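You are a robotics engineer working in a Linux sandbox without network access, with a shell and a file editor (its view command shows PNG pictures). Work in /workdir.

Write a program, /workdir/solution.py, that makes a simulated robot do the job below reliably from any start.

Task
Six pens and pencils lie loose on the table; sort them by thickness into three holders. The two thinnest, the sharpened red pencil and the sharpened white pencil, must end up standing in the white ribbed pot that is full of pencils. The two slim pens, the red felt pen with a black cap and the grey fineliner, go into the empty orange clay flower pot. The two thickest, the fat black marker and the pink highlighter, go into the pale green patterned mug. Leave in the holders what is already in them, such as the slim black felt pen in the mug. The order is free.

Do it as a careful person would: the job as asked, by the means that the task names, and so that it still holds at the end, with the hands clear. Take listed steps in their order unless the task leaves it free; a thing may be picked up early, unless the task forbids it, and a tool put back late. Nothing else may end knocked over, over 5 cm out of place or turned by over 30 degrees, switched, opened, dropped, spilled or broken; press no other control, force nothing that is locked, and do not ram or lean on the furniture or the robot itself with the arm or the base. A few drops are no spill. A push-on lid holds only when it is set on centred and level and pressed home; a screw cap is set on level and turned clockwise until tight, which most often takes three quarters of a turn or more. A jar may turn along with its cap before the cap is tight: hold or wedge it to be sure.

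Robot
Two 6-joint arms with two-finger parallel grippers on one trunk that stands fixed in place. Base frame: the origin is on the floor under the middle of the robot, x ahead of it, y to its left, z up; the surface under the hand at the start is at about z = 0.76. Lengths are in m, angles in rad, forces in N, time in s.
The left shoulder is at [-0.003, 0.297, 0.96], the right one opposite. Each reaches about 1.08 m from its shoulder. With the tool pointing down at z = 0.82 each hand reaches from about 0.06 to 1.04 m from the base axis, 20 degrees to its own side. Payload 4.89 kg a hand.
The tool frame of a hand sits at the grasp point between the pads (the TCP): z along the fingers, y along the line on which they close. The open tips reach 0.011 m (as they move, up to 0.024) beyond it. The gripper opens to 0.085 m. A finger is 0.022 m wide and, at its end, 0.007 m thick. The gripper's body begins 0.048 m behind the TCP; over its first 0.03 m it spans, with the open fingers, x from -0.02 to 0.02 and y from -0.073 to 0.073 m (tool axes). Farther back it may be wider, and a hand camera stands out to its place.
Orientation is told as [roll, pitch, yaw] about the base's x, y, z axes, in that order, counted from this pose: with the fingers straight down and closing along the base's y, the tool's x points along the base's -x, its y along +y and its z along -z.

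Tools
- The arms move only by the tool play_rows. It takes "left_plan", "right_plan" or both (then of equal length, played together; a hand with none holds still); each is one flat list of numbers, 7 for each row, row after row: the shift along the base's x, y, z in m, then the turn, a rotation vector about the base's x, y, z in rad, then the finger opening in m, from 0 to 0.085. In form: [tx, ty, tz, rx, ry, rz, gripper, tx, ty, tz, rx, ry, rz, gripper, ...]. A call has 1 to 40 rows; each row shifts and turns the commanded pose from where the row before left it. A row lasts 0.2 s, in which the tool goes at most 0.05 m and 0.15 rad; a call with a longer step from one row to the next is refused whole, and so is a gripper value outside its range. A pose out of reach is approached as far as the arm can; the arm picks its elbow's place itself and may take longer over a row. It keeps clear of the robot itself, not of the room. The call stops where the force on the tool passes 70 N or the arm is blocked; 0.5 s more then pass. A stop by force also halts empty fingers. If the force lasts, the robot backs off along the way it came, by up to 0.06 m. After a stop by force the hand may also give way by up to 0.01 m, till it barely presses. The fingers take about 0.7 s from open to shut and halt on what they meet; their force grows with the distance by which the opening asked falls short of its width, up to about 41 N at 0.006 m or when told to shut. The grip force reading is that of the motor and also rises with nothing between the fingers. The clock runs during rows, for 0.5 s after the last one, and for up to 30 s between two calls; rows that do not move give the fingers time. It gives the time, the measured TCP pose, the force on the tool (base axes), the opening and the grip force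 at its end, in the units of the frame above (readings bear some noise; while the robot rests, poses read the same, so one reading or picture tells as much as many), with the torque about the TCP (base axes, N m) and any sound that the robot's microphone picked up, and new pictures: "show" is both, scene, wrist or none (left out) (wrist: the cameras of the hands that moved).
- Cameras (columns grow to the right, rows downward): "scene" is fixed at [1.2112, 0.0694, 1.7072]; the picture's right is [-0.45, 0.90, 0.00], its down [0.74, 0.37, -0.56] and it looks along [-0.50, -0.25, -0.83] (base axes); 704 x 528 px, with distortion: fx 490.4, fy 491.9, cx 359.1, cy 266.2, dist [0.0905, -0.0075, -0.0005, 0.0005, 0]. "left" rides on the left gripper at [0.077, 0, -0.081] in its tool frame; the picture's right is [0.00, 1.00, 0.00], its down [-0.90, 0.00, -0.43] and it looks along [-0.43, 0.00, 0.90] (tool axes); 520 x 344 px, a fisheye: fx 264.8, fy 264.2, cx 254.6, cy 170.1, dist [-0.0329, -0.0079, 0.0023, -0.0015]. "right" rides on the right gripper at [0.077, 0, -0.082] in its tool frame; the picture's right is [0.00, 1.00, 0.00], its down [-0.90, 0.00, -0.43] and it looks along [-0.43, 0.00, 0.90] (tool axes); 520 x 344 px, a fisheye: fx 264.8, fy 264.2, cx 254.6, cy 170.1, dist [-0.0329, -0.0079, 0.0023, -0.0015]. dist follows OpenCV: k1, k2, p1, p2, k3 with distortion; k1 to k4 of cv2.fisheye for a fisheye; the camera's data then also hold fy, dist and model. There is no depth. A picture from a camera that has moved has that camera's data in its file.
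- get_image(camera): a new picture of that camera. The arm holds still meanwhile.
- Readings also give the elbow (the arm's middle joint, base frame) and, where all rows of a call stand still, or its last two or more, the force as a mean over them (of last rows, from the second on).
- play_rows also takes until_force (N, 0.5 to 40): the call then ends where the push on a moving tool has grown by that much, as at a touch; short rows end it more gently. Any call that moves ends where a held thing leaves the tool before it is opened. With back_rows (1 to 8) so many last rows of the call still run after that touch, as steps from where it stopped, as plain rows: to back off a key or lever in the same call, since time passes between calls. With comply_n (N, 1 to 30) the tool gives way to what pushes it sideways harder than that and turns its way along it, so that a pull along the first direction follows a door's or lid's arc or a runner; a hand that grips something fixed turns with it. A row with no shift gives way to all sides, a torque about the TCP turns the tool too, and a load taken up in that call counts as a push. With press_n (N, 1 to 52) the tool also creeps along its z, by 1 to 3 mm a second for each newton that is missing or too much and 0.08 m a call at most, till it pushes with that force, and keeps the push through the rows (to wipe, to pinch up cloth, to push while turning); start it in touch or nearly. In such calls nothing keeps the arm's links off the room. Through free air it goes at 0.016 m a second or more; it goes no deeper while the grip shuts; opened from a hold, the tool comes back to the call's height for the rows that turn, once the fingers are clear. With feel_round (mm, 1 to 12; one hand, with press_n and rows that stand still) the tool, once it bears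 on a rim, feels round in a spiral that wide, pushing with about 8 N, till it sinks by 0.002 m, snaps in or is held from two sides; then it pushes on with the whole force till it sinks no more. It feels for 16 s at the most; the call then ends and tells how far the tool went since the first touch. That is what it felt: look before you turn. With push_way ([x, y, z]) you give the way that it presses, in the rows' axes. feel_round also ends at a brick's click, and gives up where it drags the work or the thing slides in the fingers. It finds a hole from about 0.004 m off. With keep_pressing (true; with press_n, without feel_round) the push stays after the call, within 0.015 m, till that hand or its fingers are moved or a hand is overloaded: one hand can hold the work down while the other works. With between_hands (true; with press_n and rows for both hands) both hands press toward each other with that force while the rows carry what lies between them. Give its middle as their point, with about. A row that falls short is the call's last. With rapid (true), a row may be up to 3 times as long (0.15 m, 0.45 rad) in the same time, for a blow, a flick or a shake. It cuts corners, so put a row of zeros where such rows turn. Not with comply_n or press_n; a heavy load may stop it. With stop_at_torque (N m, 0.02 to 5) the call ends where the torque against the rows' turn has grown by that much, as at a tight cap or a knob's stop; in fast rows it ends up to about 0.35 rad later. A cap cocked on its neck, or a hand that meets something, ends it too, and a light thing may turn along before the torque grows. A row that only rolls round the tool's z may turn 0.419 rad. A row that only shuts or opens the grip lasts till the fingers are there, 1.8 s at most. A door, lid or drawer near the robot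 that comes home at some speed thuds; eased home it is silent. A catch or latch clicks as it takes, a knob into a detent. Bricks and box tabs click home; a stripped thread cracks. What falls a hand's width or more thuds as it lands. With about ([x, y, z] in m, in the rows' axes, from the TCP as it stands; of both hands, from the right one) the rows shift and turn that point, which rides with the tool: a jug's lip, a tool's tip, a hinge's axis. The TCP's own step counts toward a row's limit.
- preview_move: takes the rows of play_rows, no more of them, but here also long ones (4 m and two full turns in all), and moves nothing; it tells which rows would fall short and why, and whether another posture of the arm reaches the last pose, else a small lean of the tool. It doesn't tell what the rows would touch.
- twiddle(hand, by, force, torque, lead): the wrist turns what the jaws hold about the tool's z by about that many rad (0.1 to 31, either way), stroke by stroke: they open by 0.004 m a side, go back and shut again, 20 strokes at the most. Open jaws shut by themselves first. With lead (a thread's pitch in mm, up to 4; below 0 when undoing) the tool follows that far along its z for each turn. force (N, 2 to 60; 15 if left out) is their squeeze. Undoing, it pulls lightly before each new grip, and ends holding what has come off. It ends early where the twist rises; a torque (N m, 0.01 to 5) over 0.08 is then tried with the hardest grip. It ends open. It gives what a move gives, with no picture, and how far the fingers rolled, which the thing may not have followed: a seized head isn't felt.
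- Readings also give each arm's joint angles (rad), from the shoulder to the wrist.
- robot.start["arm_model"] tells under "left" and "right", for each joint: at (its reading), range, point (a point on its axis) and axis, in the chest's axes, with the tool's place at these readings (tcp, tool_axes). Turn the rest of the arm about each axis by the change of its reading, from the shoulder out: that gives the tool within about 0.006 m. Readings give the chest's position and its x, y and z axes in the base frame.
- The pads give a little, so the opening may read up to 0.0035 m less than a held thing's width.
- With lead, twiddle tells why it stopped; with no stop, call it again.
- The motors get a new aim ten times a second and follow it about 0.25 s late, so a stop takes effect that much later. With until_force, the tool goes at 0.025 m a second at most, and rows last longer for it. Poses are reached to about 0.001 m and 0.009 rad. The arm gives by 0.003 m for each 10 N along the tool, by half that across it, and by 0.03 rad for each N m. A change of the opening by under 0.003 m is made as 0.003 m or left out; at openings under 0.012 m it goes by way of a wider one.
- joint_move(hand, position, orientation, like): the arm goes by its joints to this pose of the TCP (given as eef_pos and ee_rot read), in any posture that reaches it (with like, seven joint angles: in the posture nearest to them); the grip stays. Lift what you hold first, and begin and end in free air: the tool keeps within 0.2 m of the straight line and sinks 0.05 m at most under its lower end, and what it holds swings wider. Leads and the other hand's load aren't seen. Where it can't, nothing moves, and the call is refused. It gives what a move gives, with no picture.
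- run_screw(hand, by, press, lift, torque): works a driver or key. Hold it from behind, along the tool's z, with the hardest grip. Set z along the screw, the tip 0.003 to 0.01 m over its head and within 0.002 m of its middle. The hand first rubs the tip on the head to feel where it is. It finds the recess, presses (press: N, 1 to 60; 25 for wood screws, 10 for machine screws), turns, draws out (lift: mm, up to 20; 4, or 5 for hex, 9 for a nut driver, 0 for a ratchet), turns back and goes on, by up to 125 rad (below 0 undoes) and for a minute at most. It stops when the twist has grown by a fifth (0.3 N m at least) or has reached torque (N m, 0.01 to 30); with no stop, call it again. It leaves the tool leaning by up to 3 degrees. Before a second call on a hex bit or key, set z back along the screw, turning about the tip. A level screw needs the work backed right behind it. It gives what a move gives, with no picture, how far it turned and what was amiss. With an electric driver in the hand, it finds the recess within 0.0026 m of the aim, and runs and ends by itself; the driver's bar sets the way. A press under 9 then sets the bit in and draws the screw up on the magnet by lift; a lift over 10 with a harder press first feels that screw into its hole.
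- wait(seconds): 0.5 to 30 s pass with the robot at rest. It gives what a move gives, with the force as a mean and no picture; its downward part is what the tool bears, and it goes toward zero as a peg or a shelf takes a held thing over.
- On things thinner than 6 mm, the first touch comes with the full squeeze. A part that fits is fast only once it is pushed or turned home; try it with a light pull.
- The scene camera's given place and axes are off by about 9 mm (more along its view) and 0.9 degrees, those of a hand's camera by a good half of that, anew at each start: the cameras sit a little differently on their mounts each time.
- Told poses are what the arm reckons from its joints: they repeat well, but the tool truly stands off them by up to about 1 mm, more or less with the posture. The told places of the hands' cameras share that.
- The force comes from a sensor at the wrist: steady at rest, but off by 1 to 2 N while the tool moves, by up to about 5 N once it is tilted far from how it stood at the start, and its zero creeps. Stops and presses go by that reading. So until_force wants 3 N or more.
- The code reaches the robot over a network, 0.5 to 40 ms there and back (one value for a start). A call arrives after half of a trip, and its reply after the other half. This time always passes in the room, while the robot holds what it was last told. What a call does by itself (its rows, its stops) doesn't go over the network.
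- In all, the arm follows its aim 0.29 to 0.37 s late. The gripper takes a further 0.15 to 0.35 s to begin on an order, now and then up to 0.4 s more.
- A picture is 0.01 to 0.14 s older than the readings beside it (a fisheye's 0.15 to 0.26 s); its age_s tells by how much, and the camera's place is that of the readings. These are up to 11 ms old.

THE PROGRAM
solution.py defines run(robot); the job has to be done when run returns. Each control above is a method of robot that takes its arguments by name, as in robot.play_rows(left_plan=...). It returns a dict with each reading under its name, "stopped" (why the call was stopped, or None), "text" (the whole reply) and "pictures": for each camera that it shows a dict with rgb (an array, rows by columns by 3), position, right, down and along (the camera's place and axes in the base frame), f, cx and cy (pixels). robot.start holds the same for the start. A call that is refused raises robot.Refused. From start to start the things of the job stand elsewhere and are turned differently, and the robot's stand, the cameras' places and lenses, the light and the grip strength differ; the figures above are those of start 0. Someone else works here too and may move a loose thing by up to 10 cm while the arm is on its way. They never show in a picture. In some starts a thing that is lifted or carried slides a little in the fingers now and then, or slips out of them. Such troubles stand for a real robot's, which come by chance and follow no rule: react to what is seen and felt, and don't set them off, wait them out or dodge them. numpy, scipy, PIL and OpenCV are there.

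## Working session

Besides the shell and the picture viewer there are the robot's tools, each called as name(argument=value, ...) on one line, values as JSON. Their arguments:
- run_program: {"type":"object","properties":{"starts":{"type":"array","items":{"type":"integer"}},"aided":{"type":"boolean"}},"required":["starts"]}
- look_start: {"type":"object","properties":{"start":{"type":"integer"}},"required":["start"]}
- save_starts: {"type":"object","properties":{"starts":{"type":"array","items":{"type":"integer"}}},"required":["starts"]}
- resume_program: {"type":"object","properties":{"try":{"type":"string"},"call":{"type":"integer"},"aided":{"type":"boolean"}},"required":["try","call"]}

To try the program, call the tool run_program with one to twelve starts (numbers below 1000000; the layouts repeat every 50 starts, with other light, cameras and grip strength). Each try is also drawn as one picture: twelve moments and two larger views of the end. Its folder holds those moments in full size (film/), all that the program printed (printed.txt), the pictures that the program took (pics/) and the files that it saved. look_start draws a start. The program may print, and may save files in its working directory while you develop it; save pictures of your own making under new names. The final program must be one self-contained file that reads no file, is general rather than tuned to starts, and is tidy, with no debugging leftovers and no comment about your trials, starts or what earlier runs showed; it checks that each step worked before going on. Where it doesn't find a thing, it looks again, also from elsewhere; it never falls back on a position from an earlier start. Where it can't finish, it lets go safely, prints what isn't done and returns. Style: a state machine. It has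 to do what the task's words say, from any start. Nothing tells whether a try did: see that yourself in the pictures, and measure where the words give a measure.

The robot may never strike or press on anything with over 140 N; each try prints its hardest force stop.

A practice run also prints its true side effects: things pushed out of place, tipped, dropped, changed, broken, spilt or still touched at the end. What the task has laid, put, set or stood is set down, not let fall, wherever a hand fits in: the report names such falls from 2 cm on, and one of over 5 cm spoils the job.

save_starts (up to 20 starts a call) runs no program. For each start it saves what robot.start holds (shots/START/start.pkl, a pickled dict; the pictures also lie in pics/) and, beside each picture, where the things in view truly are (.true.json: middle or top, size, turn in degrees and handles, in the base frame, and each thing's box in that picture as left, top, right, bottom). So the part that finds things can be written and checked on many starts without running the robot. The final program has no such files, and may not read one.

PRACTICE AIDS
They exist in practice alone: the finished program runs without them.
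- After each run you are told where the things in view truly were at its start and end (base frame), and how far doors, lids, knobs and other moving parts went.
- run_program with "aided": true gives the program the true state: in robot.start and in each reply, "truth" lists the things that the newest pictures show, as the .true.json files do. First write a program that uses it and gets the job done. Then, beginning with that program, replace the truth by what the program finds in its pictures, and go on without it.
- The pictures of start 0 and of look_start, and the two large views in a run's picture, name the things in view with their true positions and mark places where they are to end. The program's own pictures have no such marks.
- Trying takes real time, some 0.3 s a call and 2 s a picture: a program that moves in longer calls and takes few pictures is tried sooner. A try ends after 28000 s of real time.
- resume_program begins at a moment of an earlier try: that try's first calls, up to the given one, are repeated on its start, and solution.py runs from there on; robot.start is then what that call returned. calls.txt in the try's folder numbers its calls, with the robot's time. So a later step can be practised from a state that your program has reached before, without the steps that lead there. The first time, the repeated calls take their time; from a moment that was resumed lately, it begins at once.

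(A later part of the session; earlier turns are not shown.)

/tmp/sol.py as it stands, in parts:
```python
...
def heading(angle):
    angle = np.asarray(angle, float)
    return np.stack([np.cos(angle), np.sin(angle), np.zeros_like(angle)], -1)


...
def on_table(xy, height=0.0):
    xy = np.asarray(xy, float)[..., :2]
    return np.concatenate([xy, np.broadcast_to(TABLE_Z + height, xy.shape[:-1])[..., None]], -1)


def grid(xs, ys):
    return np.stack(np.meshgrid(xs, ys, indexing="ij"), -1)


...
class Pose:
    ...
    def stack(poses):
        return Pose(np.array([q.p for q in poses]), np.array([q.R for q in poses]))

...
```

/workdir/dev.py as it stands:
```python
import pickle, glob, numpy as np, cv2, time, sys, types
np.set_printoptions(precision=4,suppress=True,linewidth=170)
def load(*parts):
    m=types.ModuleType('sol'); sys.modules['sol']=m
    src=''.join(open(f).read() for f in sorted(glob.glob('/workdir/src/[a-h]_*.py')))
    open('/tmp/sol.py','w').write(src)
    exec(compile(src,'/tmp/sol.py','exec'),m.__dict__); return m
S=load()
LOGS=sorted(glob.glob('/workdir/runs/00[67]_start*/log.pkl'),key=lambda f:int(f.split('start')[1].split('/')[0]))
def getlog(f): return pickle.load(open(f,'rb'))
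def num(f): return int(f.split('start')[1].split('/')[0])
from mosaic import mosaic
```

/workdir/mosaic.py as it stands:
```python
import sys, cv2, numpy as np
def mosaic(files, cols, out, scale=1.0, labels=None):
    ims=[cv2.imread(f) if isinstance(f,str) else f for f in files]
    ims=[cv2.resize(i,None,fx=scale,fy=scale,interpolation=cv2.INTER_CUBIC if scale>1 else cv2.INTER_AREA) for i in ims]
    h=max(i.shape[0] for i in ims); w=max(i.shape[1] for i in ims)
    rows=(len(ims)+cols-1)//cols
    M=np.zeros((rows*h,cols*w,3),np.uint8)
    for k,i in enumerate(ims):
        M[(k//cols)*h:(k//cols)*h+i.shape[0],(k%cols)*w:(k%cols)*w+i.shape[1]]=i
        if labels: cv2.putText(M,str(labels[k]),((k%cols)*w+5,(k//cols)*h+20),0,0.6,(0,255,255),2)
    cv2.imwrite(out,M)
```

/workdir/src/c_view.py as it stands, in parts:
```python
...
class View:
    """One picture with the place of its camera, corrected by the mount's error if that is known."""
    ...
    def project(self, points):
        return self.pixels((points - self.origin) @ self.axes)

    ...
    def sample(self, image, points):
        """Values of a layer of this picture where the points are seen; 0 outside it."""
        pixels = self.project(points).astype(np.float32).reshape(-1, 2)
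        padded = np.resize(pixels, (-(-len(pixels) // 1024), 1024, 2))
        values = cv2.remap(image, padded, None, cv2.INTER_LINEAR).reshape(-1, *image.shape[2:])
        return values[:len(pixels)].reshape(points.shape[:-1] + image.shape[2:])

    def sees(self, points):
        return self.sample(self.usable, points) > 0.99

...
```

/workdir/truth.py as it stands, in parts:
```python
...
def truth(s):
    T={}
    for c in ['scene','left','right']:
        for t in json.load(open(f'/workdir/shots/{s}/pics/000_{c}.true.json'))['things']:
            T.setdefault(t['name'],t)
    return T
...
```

View /workdir/v/a.png

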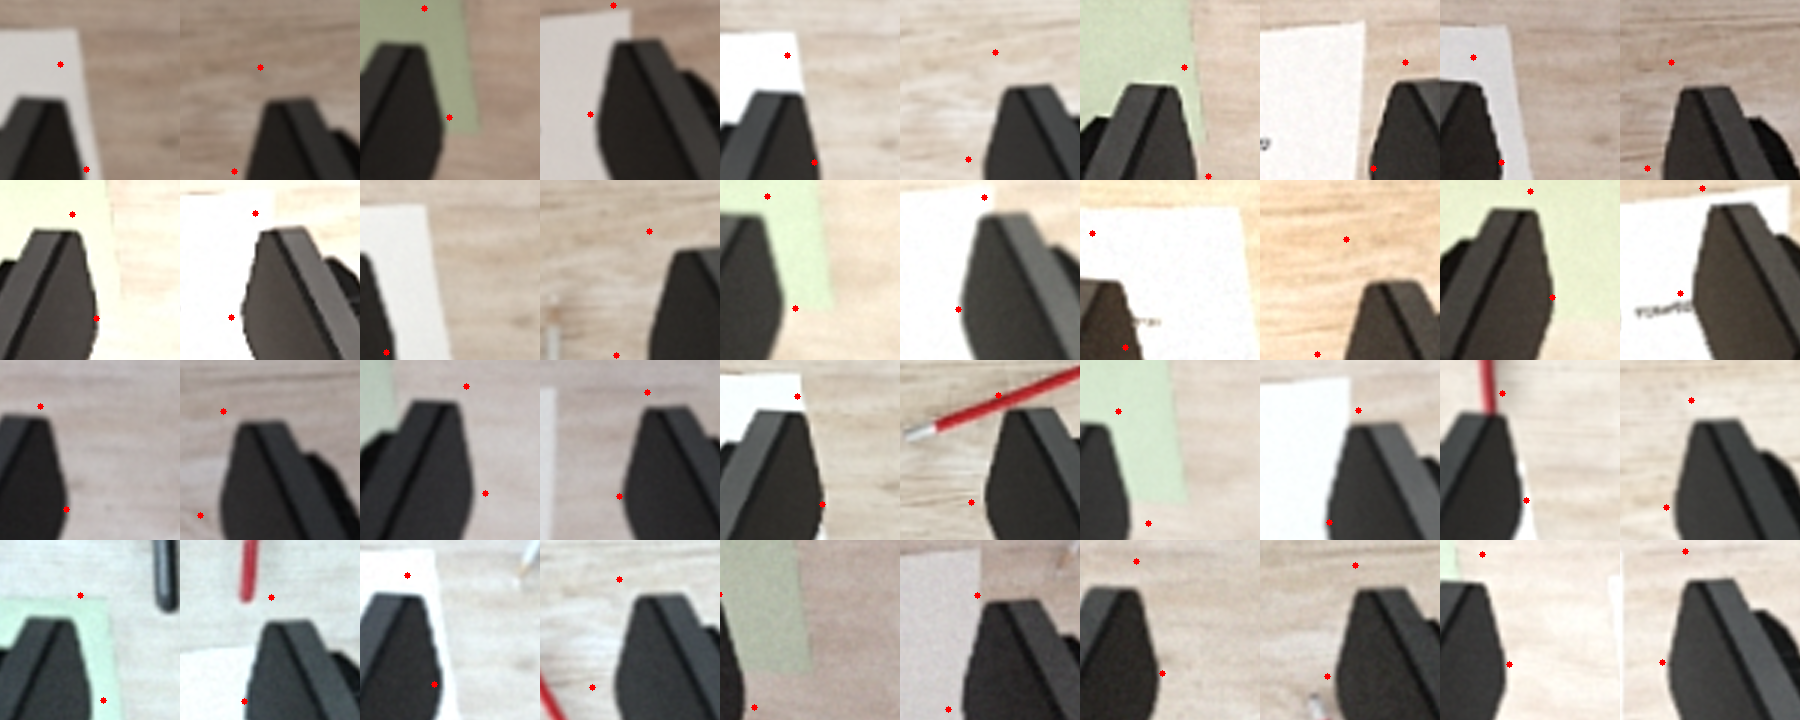

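```bash
cd /workdir; cat >> dev.py <<'E'
MOUNTS=pickle.load(open('/workdir/mounts.pkl','rb'))
LEN={'pencil with a red lead':.176,'pencil with a white lead':.133,'highlighter':.094,'marker':.126,'fineliner':.12,'felt pen':.12}
def truepen(s,name):
    import json
    for c in ['scene','left','right']:
        for t in json.load(open(f'/workdir/shots/{s}/pics/000_{c}.true.json'))['things']:
            if t['name']==name and t['centre'][2]<0.78:
                if 'pencil' in name: a=S.heading(np.radians(t['yaw'])); c=np.array(t['centre'])
                else: a=S.heading(np.radians(t['yaw']+90)); c=np.array(t['centre'])-a*(LEN[name]-t['size'][2])/2
                return c,a
def trueholders(s):
    from truth import truth
    T=truth(s); t=T['mug with a seedling pattern']; st=np.array(T['round wooden stand']['centre'][:2])
    return {'mug':np.array(t['centre'][:2])-0.018*S.heading(np.radians(t['yaw']))[:2],'clay':np.array(T['new clay pot']['centre'][:2]),'pot':st+[-0.036,0.241],'plant':st}
def views(f,pred,which=0):
    return [S.View(e['pic'],e['width'],MOUNTS[num(f),e['hand']][which] if e['hand']!='scene' else None) for e in getlog(f) if pred(e)]
E
cat > t_col.py <<'E'
from dev import *
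ims=[]
segs={'pencil with a red lead':[(-.05,.05),(-.086,-.078),(.078,.086)],'pencil with a white lead':[(-.04,.04),(-.065,-.058),(.058,.065)],'highlighter':[(-.04,.04)],'marker':[(-.055,-.02),(0,.05)],'fineliner':[(-.05,.05)],'felt pen':[(-.056,-.03),(-.02,.05)]}
for name in LEN:
    print(name)
    row=[]
    for f in LOGS:
        v=views(f,lambda e:e['tag']=='pre:'+name)[0]
        c,a=truepen(num(f),name); n=np.cross(S.UP,a)
        g=S.grid(np.arange(-.1,.1,.0005),np.arange(-.02,.02,.0005))
        P=c+g[...,:1]*a+g[...,1:]*n
        im=v.sample(v.rgb,P); row.append(im[:,:,::-1].astype(np.uint8))
        Lg=np.log(im+8); bg=np.median(Lg[:150][:,np.r_[0:10,70:80]].reshape(-1,3),0) if True else 0
        bg=np.median(Lg[v.sees(P)&(np.abs(g[...,1])>0.013)],0)
        D=Lg-bg; F=np.stack([D[...,1],D[...,0]-D[...,1],D[...,2]-D[...,1]],-1)
        mid=np.abs(g[:,0,0])<0.04
        prof=F[mid].mean(0); k=np.argmax(np.convolve((prof[:,2] if 'white' in name else -prof[:,0]),np.ones(9),'same'))
        print('  ',num(f),'off %.1f'%((k-40)*.5),*[np.round(F[(g[:,0,0]>s0)&(g[:,0,0]<s1),k-3:k+4].mean((0,1)),2) for s0,s1 in segs[name]],np.round(prof[k-16:k+17:4,0],2) if 'white' in name else '')
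    ims.append(np.hstack(row))
mosaic(ims,2,'v/a.png')
E
python3 t_col.py
```

```text
pencil with a red lead
   2 off 0.0 [-1.19  1.14  0.17] [ 0.13 -0.09  0.08] [-0.36  0.12 -0.1 ] 
   3 off -0.5 [-1.31  1.23  0.18] [ 0.03 -0.07  0.07] [-0.2   0.12 -0.04] 
   4 off -0.5 [-1.34  1.3   0.21] [ 0.13 -0.07  0.07] [-0.38  0.15 -0.09] 
   7 off 3.0 [-1.09  1.06  0.16] [ 0.14 -0.07  0.07] [-0.31  0.14 -0.08] 
   11 off 3.0 [-1.28  1.19  0.17] [ 0.01 -0.06  0.07] [-0.08  0.1  -0.08] 
   19 off 2.0 [-1.32  1.26  0.21] [ 0.01 -0.09  0.08] [-0.32  0.17 -0.05] 
   26 off 2.5 [-1.11  1.1   0.18] [ 0.14 -0.07  0.08] [-0.39  0.16 -0.08] 
   29 off 1.0 [-1.61  1.53  0.27] [ 0.07 -0.07  0.06] [-0.3   0.12 -0.08] 
   33 off -0.5 [-1.46  1.39  0.26] [ 0.06 -0.07  0.06] [-0.28  0.13 -0.07] 
   37 off 0.5 [-1.25  1.17  0.19] [ 0.01 -0.06  0.07] [-0.29  0.14 -0.08] 
pencil with a white lead
   2 off 0.0 [ 0.18 -0.1   0.07] [-0.02  0.15 -0.56] [-0.3   0.05 -0.06] [-0.08 -0.09  0.04  0.21  0.21 -0.04 -0.31 -0.24 -0.13]
   3 off 1.5 [ 0.13 -0.08  0.07] [-0.09  0.14 -0.6 ] [-0.03  0.05 -0.05] [-0.04 -0.05 -0.08  0.04  0.16  0.02 -0.15 -0.16 -0.13]
   4 off 0.5 [ 0.12 -0.08  0.07] [-0.09  0.15 -0.71] [-0.32  0.07 -0.07] [-0.12 -0.14 -0.1   0.08  0.15 -0.06 -0.24 -0.15 -0.09]
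   7 off -2.5 [ 0.16 -0.08  0.07] [-0.04  0.13 -0.82] [0.05 0.01 0.  ] [-0.16 -0.2  -0.22  0.06  0.18  0.13 -0.03 -0.06 -0.04]
   11 off -2.5 [ 0.08 -0.07  0.1 ] [-0.02  0.03 -0.51] [ 0.03 -0.04  0.02] [-0.2  -0.27 -0.18  0.06  0.08  0.06 -0.11 -0.09 -0.04]
   19 off 1.5 [ 0.17 -0.09  0.07] [ 0.03  0.17 -0.63] [-0.04  0.01 -0.01] [-0.12 -0.15 -0.2   0.05  0.19  0.09 -0.19 -0.29 -0.26]
   26 off -1.5 [ 0.13 -0.06  0.07] [-0.11  0.14 -0.77] [0.03 0.   0.  ] [-0.1  -0.13 -0.15  0.05  0.16 -0.   -0.17 -0.14 -0.12]
   29 off 0.5 [ 0.1  -0.06  0.06] [-0.06  0.12 -0.67] [-0.23  0.03 -0.03] [-0.09 -0.13 -0.07  0.11  0.13 -0.07 -0.26 -0.2  -0.12]
   33 off 1.0 [ 0.13 -0.08  0.06] [-0.08  0.16 -0.74] [ 0.01  0.02 -0.02] [-0.04 -0.06 -0.02  0.11  0.16 -0.03 -0.26 -0.23 -0.19]
   37 off -1.0 [ 0.13 -0.07  0.07] [-0.06  0.16 -0.77] [-0.09  0.02 -0.01] [-0.11 -0.14 -0.11  0.08  0.17 -0.   -0.1  -0.05 -0.03]
highlighter
   2 off -3.5 [-1.43  1.14  0.73] 
   3 off 2.5 [-1.52  1.16  0.75] 
   4 off 6.5 [-1.47  1.11  0.71] 
   7 off -4.5 [-1.33  1.07  0.69] 
   11 off 5.5 [-1.49  1.13  0.71] 
   19 off -4.5 [-1.51  1.13  0.74] 
   26 off -5.5 [-1.34  1.11  0.74] 
   29 off 2.0 [-1.49  1.07  0.69] 
   33 off 4.5 [-1.52  1.1   0.71] 
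   37 off 5.0 [-1.51  1.09  0.7 ] 
marker
   2 off 4.5 [-1.52 -0.03  0.03] [-1.4  -0.05  0.04] 
   3 off 3.0 [-1.65 -0.02  0.02] [-1.66 -0.03  0.03] 
   4 off 6.0 [-1.67 -0.03  0.04] [-1.56 -0.03  0.03] 
   7 off 3.0 [-1.43 -0.04  0.04] [-1.3  -0.05  0.04] 
   11 off 6.0 [-1.71 -0.01  0.02] [-1.61 -0.02  0.02] 
   19 off -5.0 [-1.69 -0.06  0.04] [-1.26 -0.07  0.08] 
   26 off 2.0 [-1.52 -0.05  0.05] [-1.46 -0.05  0.05] 
   29 off 2.0 [-1.67 -0.1   0.07] [-1.52 -0.12  0.07] 
   33 off 4.5 [-1.73 -0.05  0.06] [-1.62 -0.05  0.05] 
   37 off 4.5 [-1.7  -0.06  0.06] [-1.62 -0.07  0.05] 
fineliner
   2 off 1.0 [-0.77 -0.09  0.11] 
   3 off 0.0 [-0.78 -0.07  0.09] 
   4 off 3.5 [-0.77 -0.07  0.09] 
   7 off 0.5 [-0.72 -0.08  0.09] 
   11 off 3.0 [-0.76 -0.07  0.08] 
   19 off -1.5 [-0.78 -0.1   0.11] 
   26 off -0.5 [-0.7  -0.07  0.09] 
   29 off -0.5 [-0.82 -0.09  0.09] 
   33 off 2.0 [-0.79 -0.09  0.11] 
   37 off 2.0 [-0.8  -0.08  0.09] 
felt pen
   2 off 0.5 [-1.54 -0.05  0.08] [-1.26  1.08  0.19] 
   3 off -0.5 [-1.58 -0.04  0.05] [-1.35  1.15  0.21] 
   4 off 2.5 [-1.46 -0.04  0.07] [-1.2   1.02  0.18] 
   7 off -1.5 [-1.42 -0.05  0.06] [-1.11  0.97  0.16] 
   11 off 3.0 [-1.53 -0.03  0.03] [-1.33  1.11  0.17] 
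   19 off -1.0 [-1.56 -0.06  0.1 ] [-1.16  0.99  0.19] 
   26 off -2.0 [-1.53 -0.05  0.07] [-1.13  0.99  0.17] 
   29 off -1.0 [-1.48 -0.1   0.08] [-1.3   1.1   0.21] 
   33 off 2.0 [-1.52 -0.03  0.07] [-1.39  1.17  0.22] 
   37 off 1.5 [-1.57 -0.05  0.07] [-1.28  1.06  0.19] 
```

View /workdir/v/a.png

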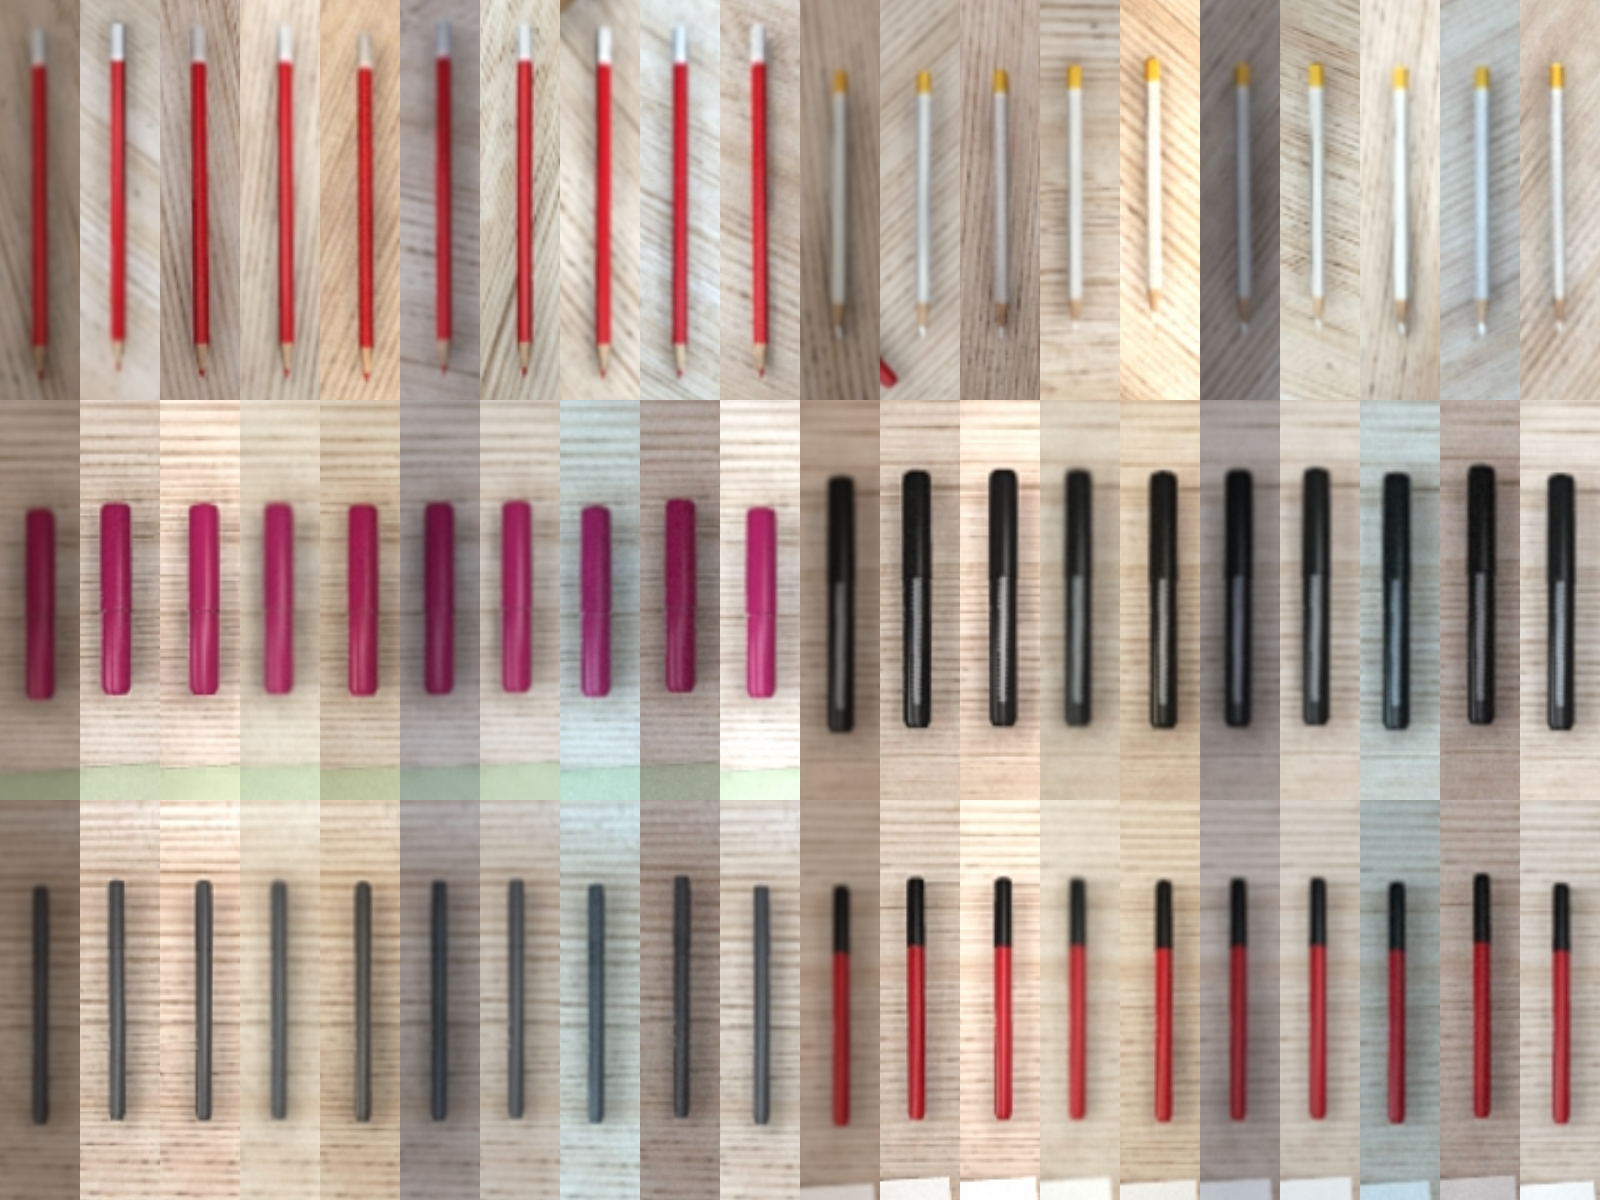

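```bash
cd /workdir; cat > t_rim.py <<'E'
from dev import *
ims=[]
for name,hs in [('mug',np.arange(.086,.106,.002)),('clay',np.arange(.09,.11,.002)),('pot',np.arange(.066,.102,.002))]:
    V=[(v,trueholders(num(f))[name]) for f in LOGS for v in views(f,lambda e:e['tag']==name,1)]
    g=S.grid(np.arange(-.1,.1,.0005),np.arange(-.1,.1,.0005)); best=[]
    for h in hs:
        M=np.mean([v.sample(v.rgb,S.on_table(g+c,h)) for v,c in V],0)
        pol=cv2.warpPolar(M,(200,360),(200,200),200,cv2.WARP_POLAR_LINEAR)
        pr=np.median(pol,0); gr=np.abs(np.diff(pr,axis=0)).sum(1)
        best.append((gr[70:135].max(),h,M,pr))
    print(name,[(round(b[1],3),round(float(b[0]),1)) for b in best])
    b=max(best,key=lambda b:b[0]); print(b[1],[(r/2,int(b[3][r].mean())) for r in range(76,130,2)])
    ims.append(b[2][:,:,::-1].astype(np.uint8))
for f in LOGS[:1]+LOGS[2:5]+LOGS[7:8]:
    for v in views(f,lambda e:e['tag']=='pot',1)[:1+2*(f==LOGS[0])]:
        u=v.project(S.on_table(trueholders(num(f))['pot'],.07)).astype(int)
        ims.append(cv2.resize(np.clip(v.rgb[max(0,u[1]-100):u[1]+100,u[0]-100:u[0]+100,::-1]/255,0,1)**0.6*255,None,fx=2,fy=2,interpolation=cv2.INTER_CUBIC).clip(0,255).astype(np.uint8))
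mosaic(ims,5,'v/a.png')
E
python3 t_rim.py
```

```text
mug [(np.float64(0.086), 18.1), (np.float64(0.088), 19.9), (np.float64(0.09), 19.1), (np.float64(0.092), 21.9), (np.float64(0.094), 26.2), (np.float64(0.096), 31.4), (np.float64(0.098), 36.2), (np.float64(0.1), 31.9), (np.float64(0.102), 25.2), (np.float64(0.104), 21.8), (np.float64(0.106), 20.6)]
0.098 [(38.0, 144), (39.0, 156), (40.0, 177), (41.0, 198), (42.0, 212), (43.0, 218), (44.0, 211), (45.0, 207), (46.0, 204), (47.0, 202), (48.0, 199), (49.0, 199), (50.0, 198), (51.0, 198), (52.0, 198), (53.0, 197), (54.0, 197), (55.0, 197), (56.0, 197), (57.0, 198), (58.0, 197), (59.0, 197), (60.0, 197), (61.0, 196), (62.0, 196), (63.0, 196), (64.0, 197)]
clay [(np.float64(0.09), 20.9), (np.float64(0.092), 22.8), (np.float64(0.094), 27.4), (np.float64(0.096), 33.7), (np.float64(0.098), 36.5), (np.float64(0.1), 33.6), (np.float64(0.102), 26.5), (np.float64(0.104), 20.9), (np.float64(0.106), 17.2), (np.float64(0.108), 21.0), (np.float64(0.11), 25.5)]
0.098 [(38.0, 62), (39.0, 62), (40.0, 63), (41.0, 64), (42.0, 64), (43.0, 65), (44.0, 65), (45.0, 69), (46.0, 75), (47.0, 87), (48.0, 99), (49.0, 109), (50.0, 116), (51.0, 117), (52.0, 118), (53.0, 120), (54.0, 127), (55.0, 143), (56.0, 167), (57.0, 182), (58.0, 188), (59.0, 191), (60.0, 192), (61.0, 193), (62.0, 193), (63.0, 194), (64.0, 195)]
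pot [(np.float64(0.066), 13.2), (np.float64(0.068), 13.5), (np.float64(0.07), 13.7), (np.float64(0.072), 15.1), (np.float64(0.074), 18.0), (np.float64(0.076), 19.0), (np.float64(0.078), 23.2), (np.float64(0.08), 21.6), (np.float64(0.082), 21.6), (np.float64(0.084), 18.5), (np.float64(0.086), 18.5), (np.float64(0.088), 19.7), (np.float64(0.09), 15.9), (np.float64(0.092), 17.1), (np.float64(0.094), 16.1), (np.float64(0.096), 14.0), (np.float64(0.098), 13.3), (np.float64(0.1), 12.9)]
0.07800000000000001 [(38.0, 35), (39.0, 36), (40.0, 36), (41.0, 37), (42.0, 39), (43.0, 41), (44.0, 42), (45.0, 43), (46.0, 44), (47.0, 46), (48.0, 50), (49.0, 58), (50.0, 66), (51.0, 77), (52.0, 90), (53.0, 98), (54.0, 106), (55.0, 110), (56.0, 114), (57.0, 114), (58.0, 114), (59.0, 113), (60.0, 114), (61.0, 117), (62.0, 119), (63.0, 121), (64.0, 122)]
```

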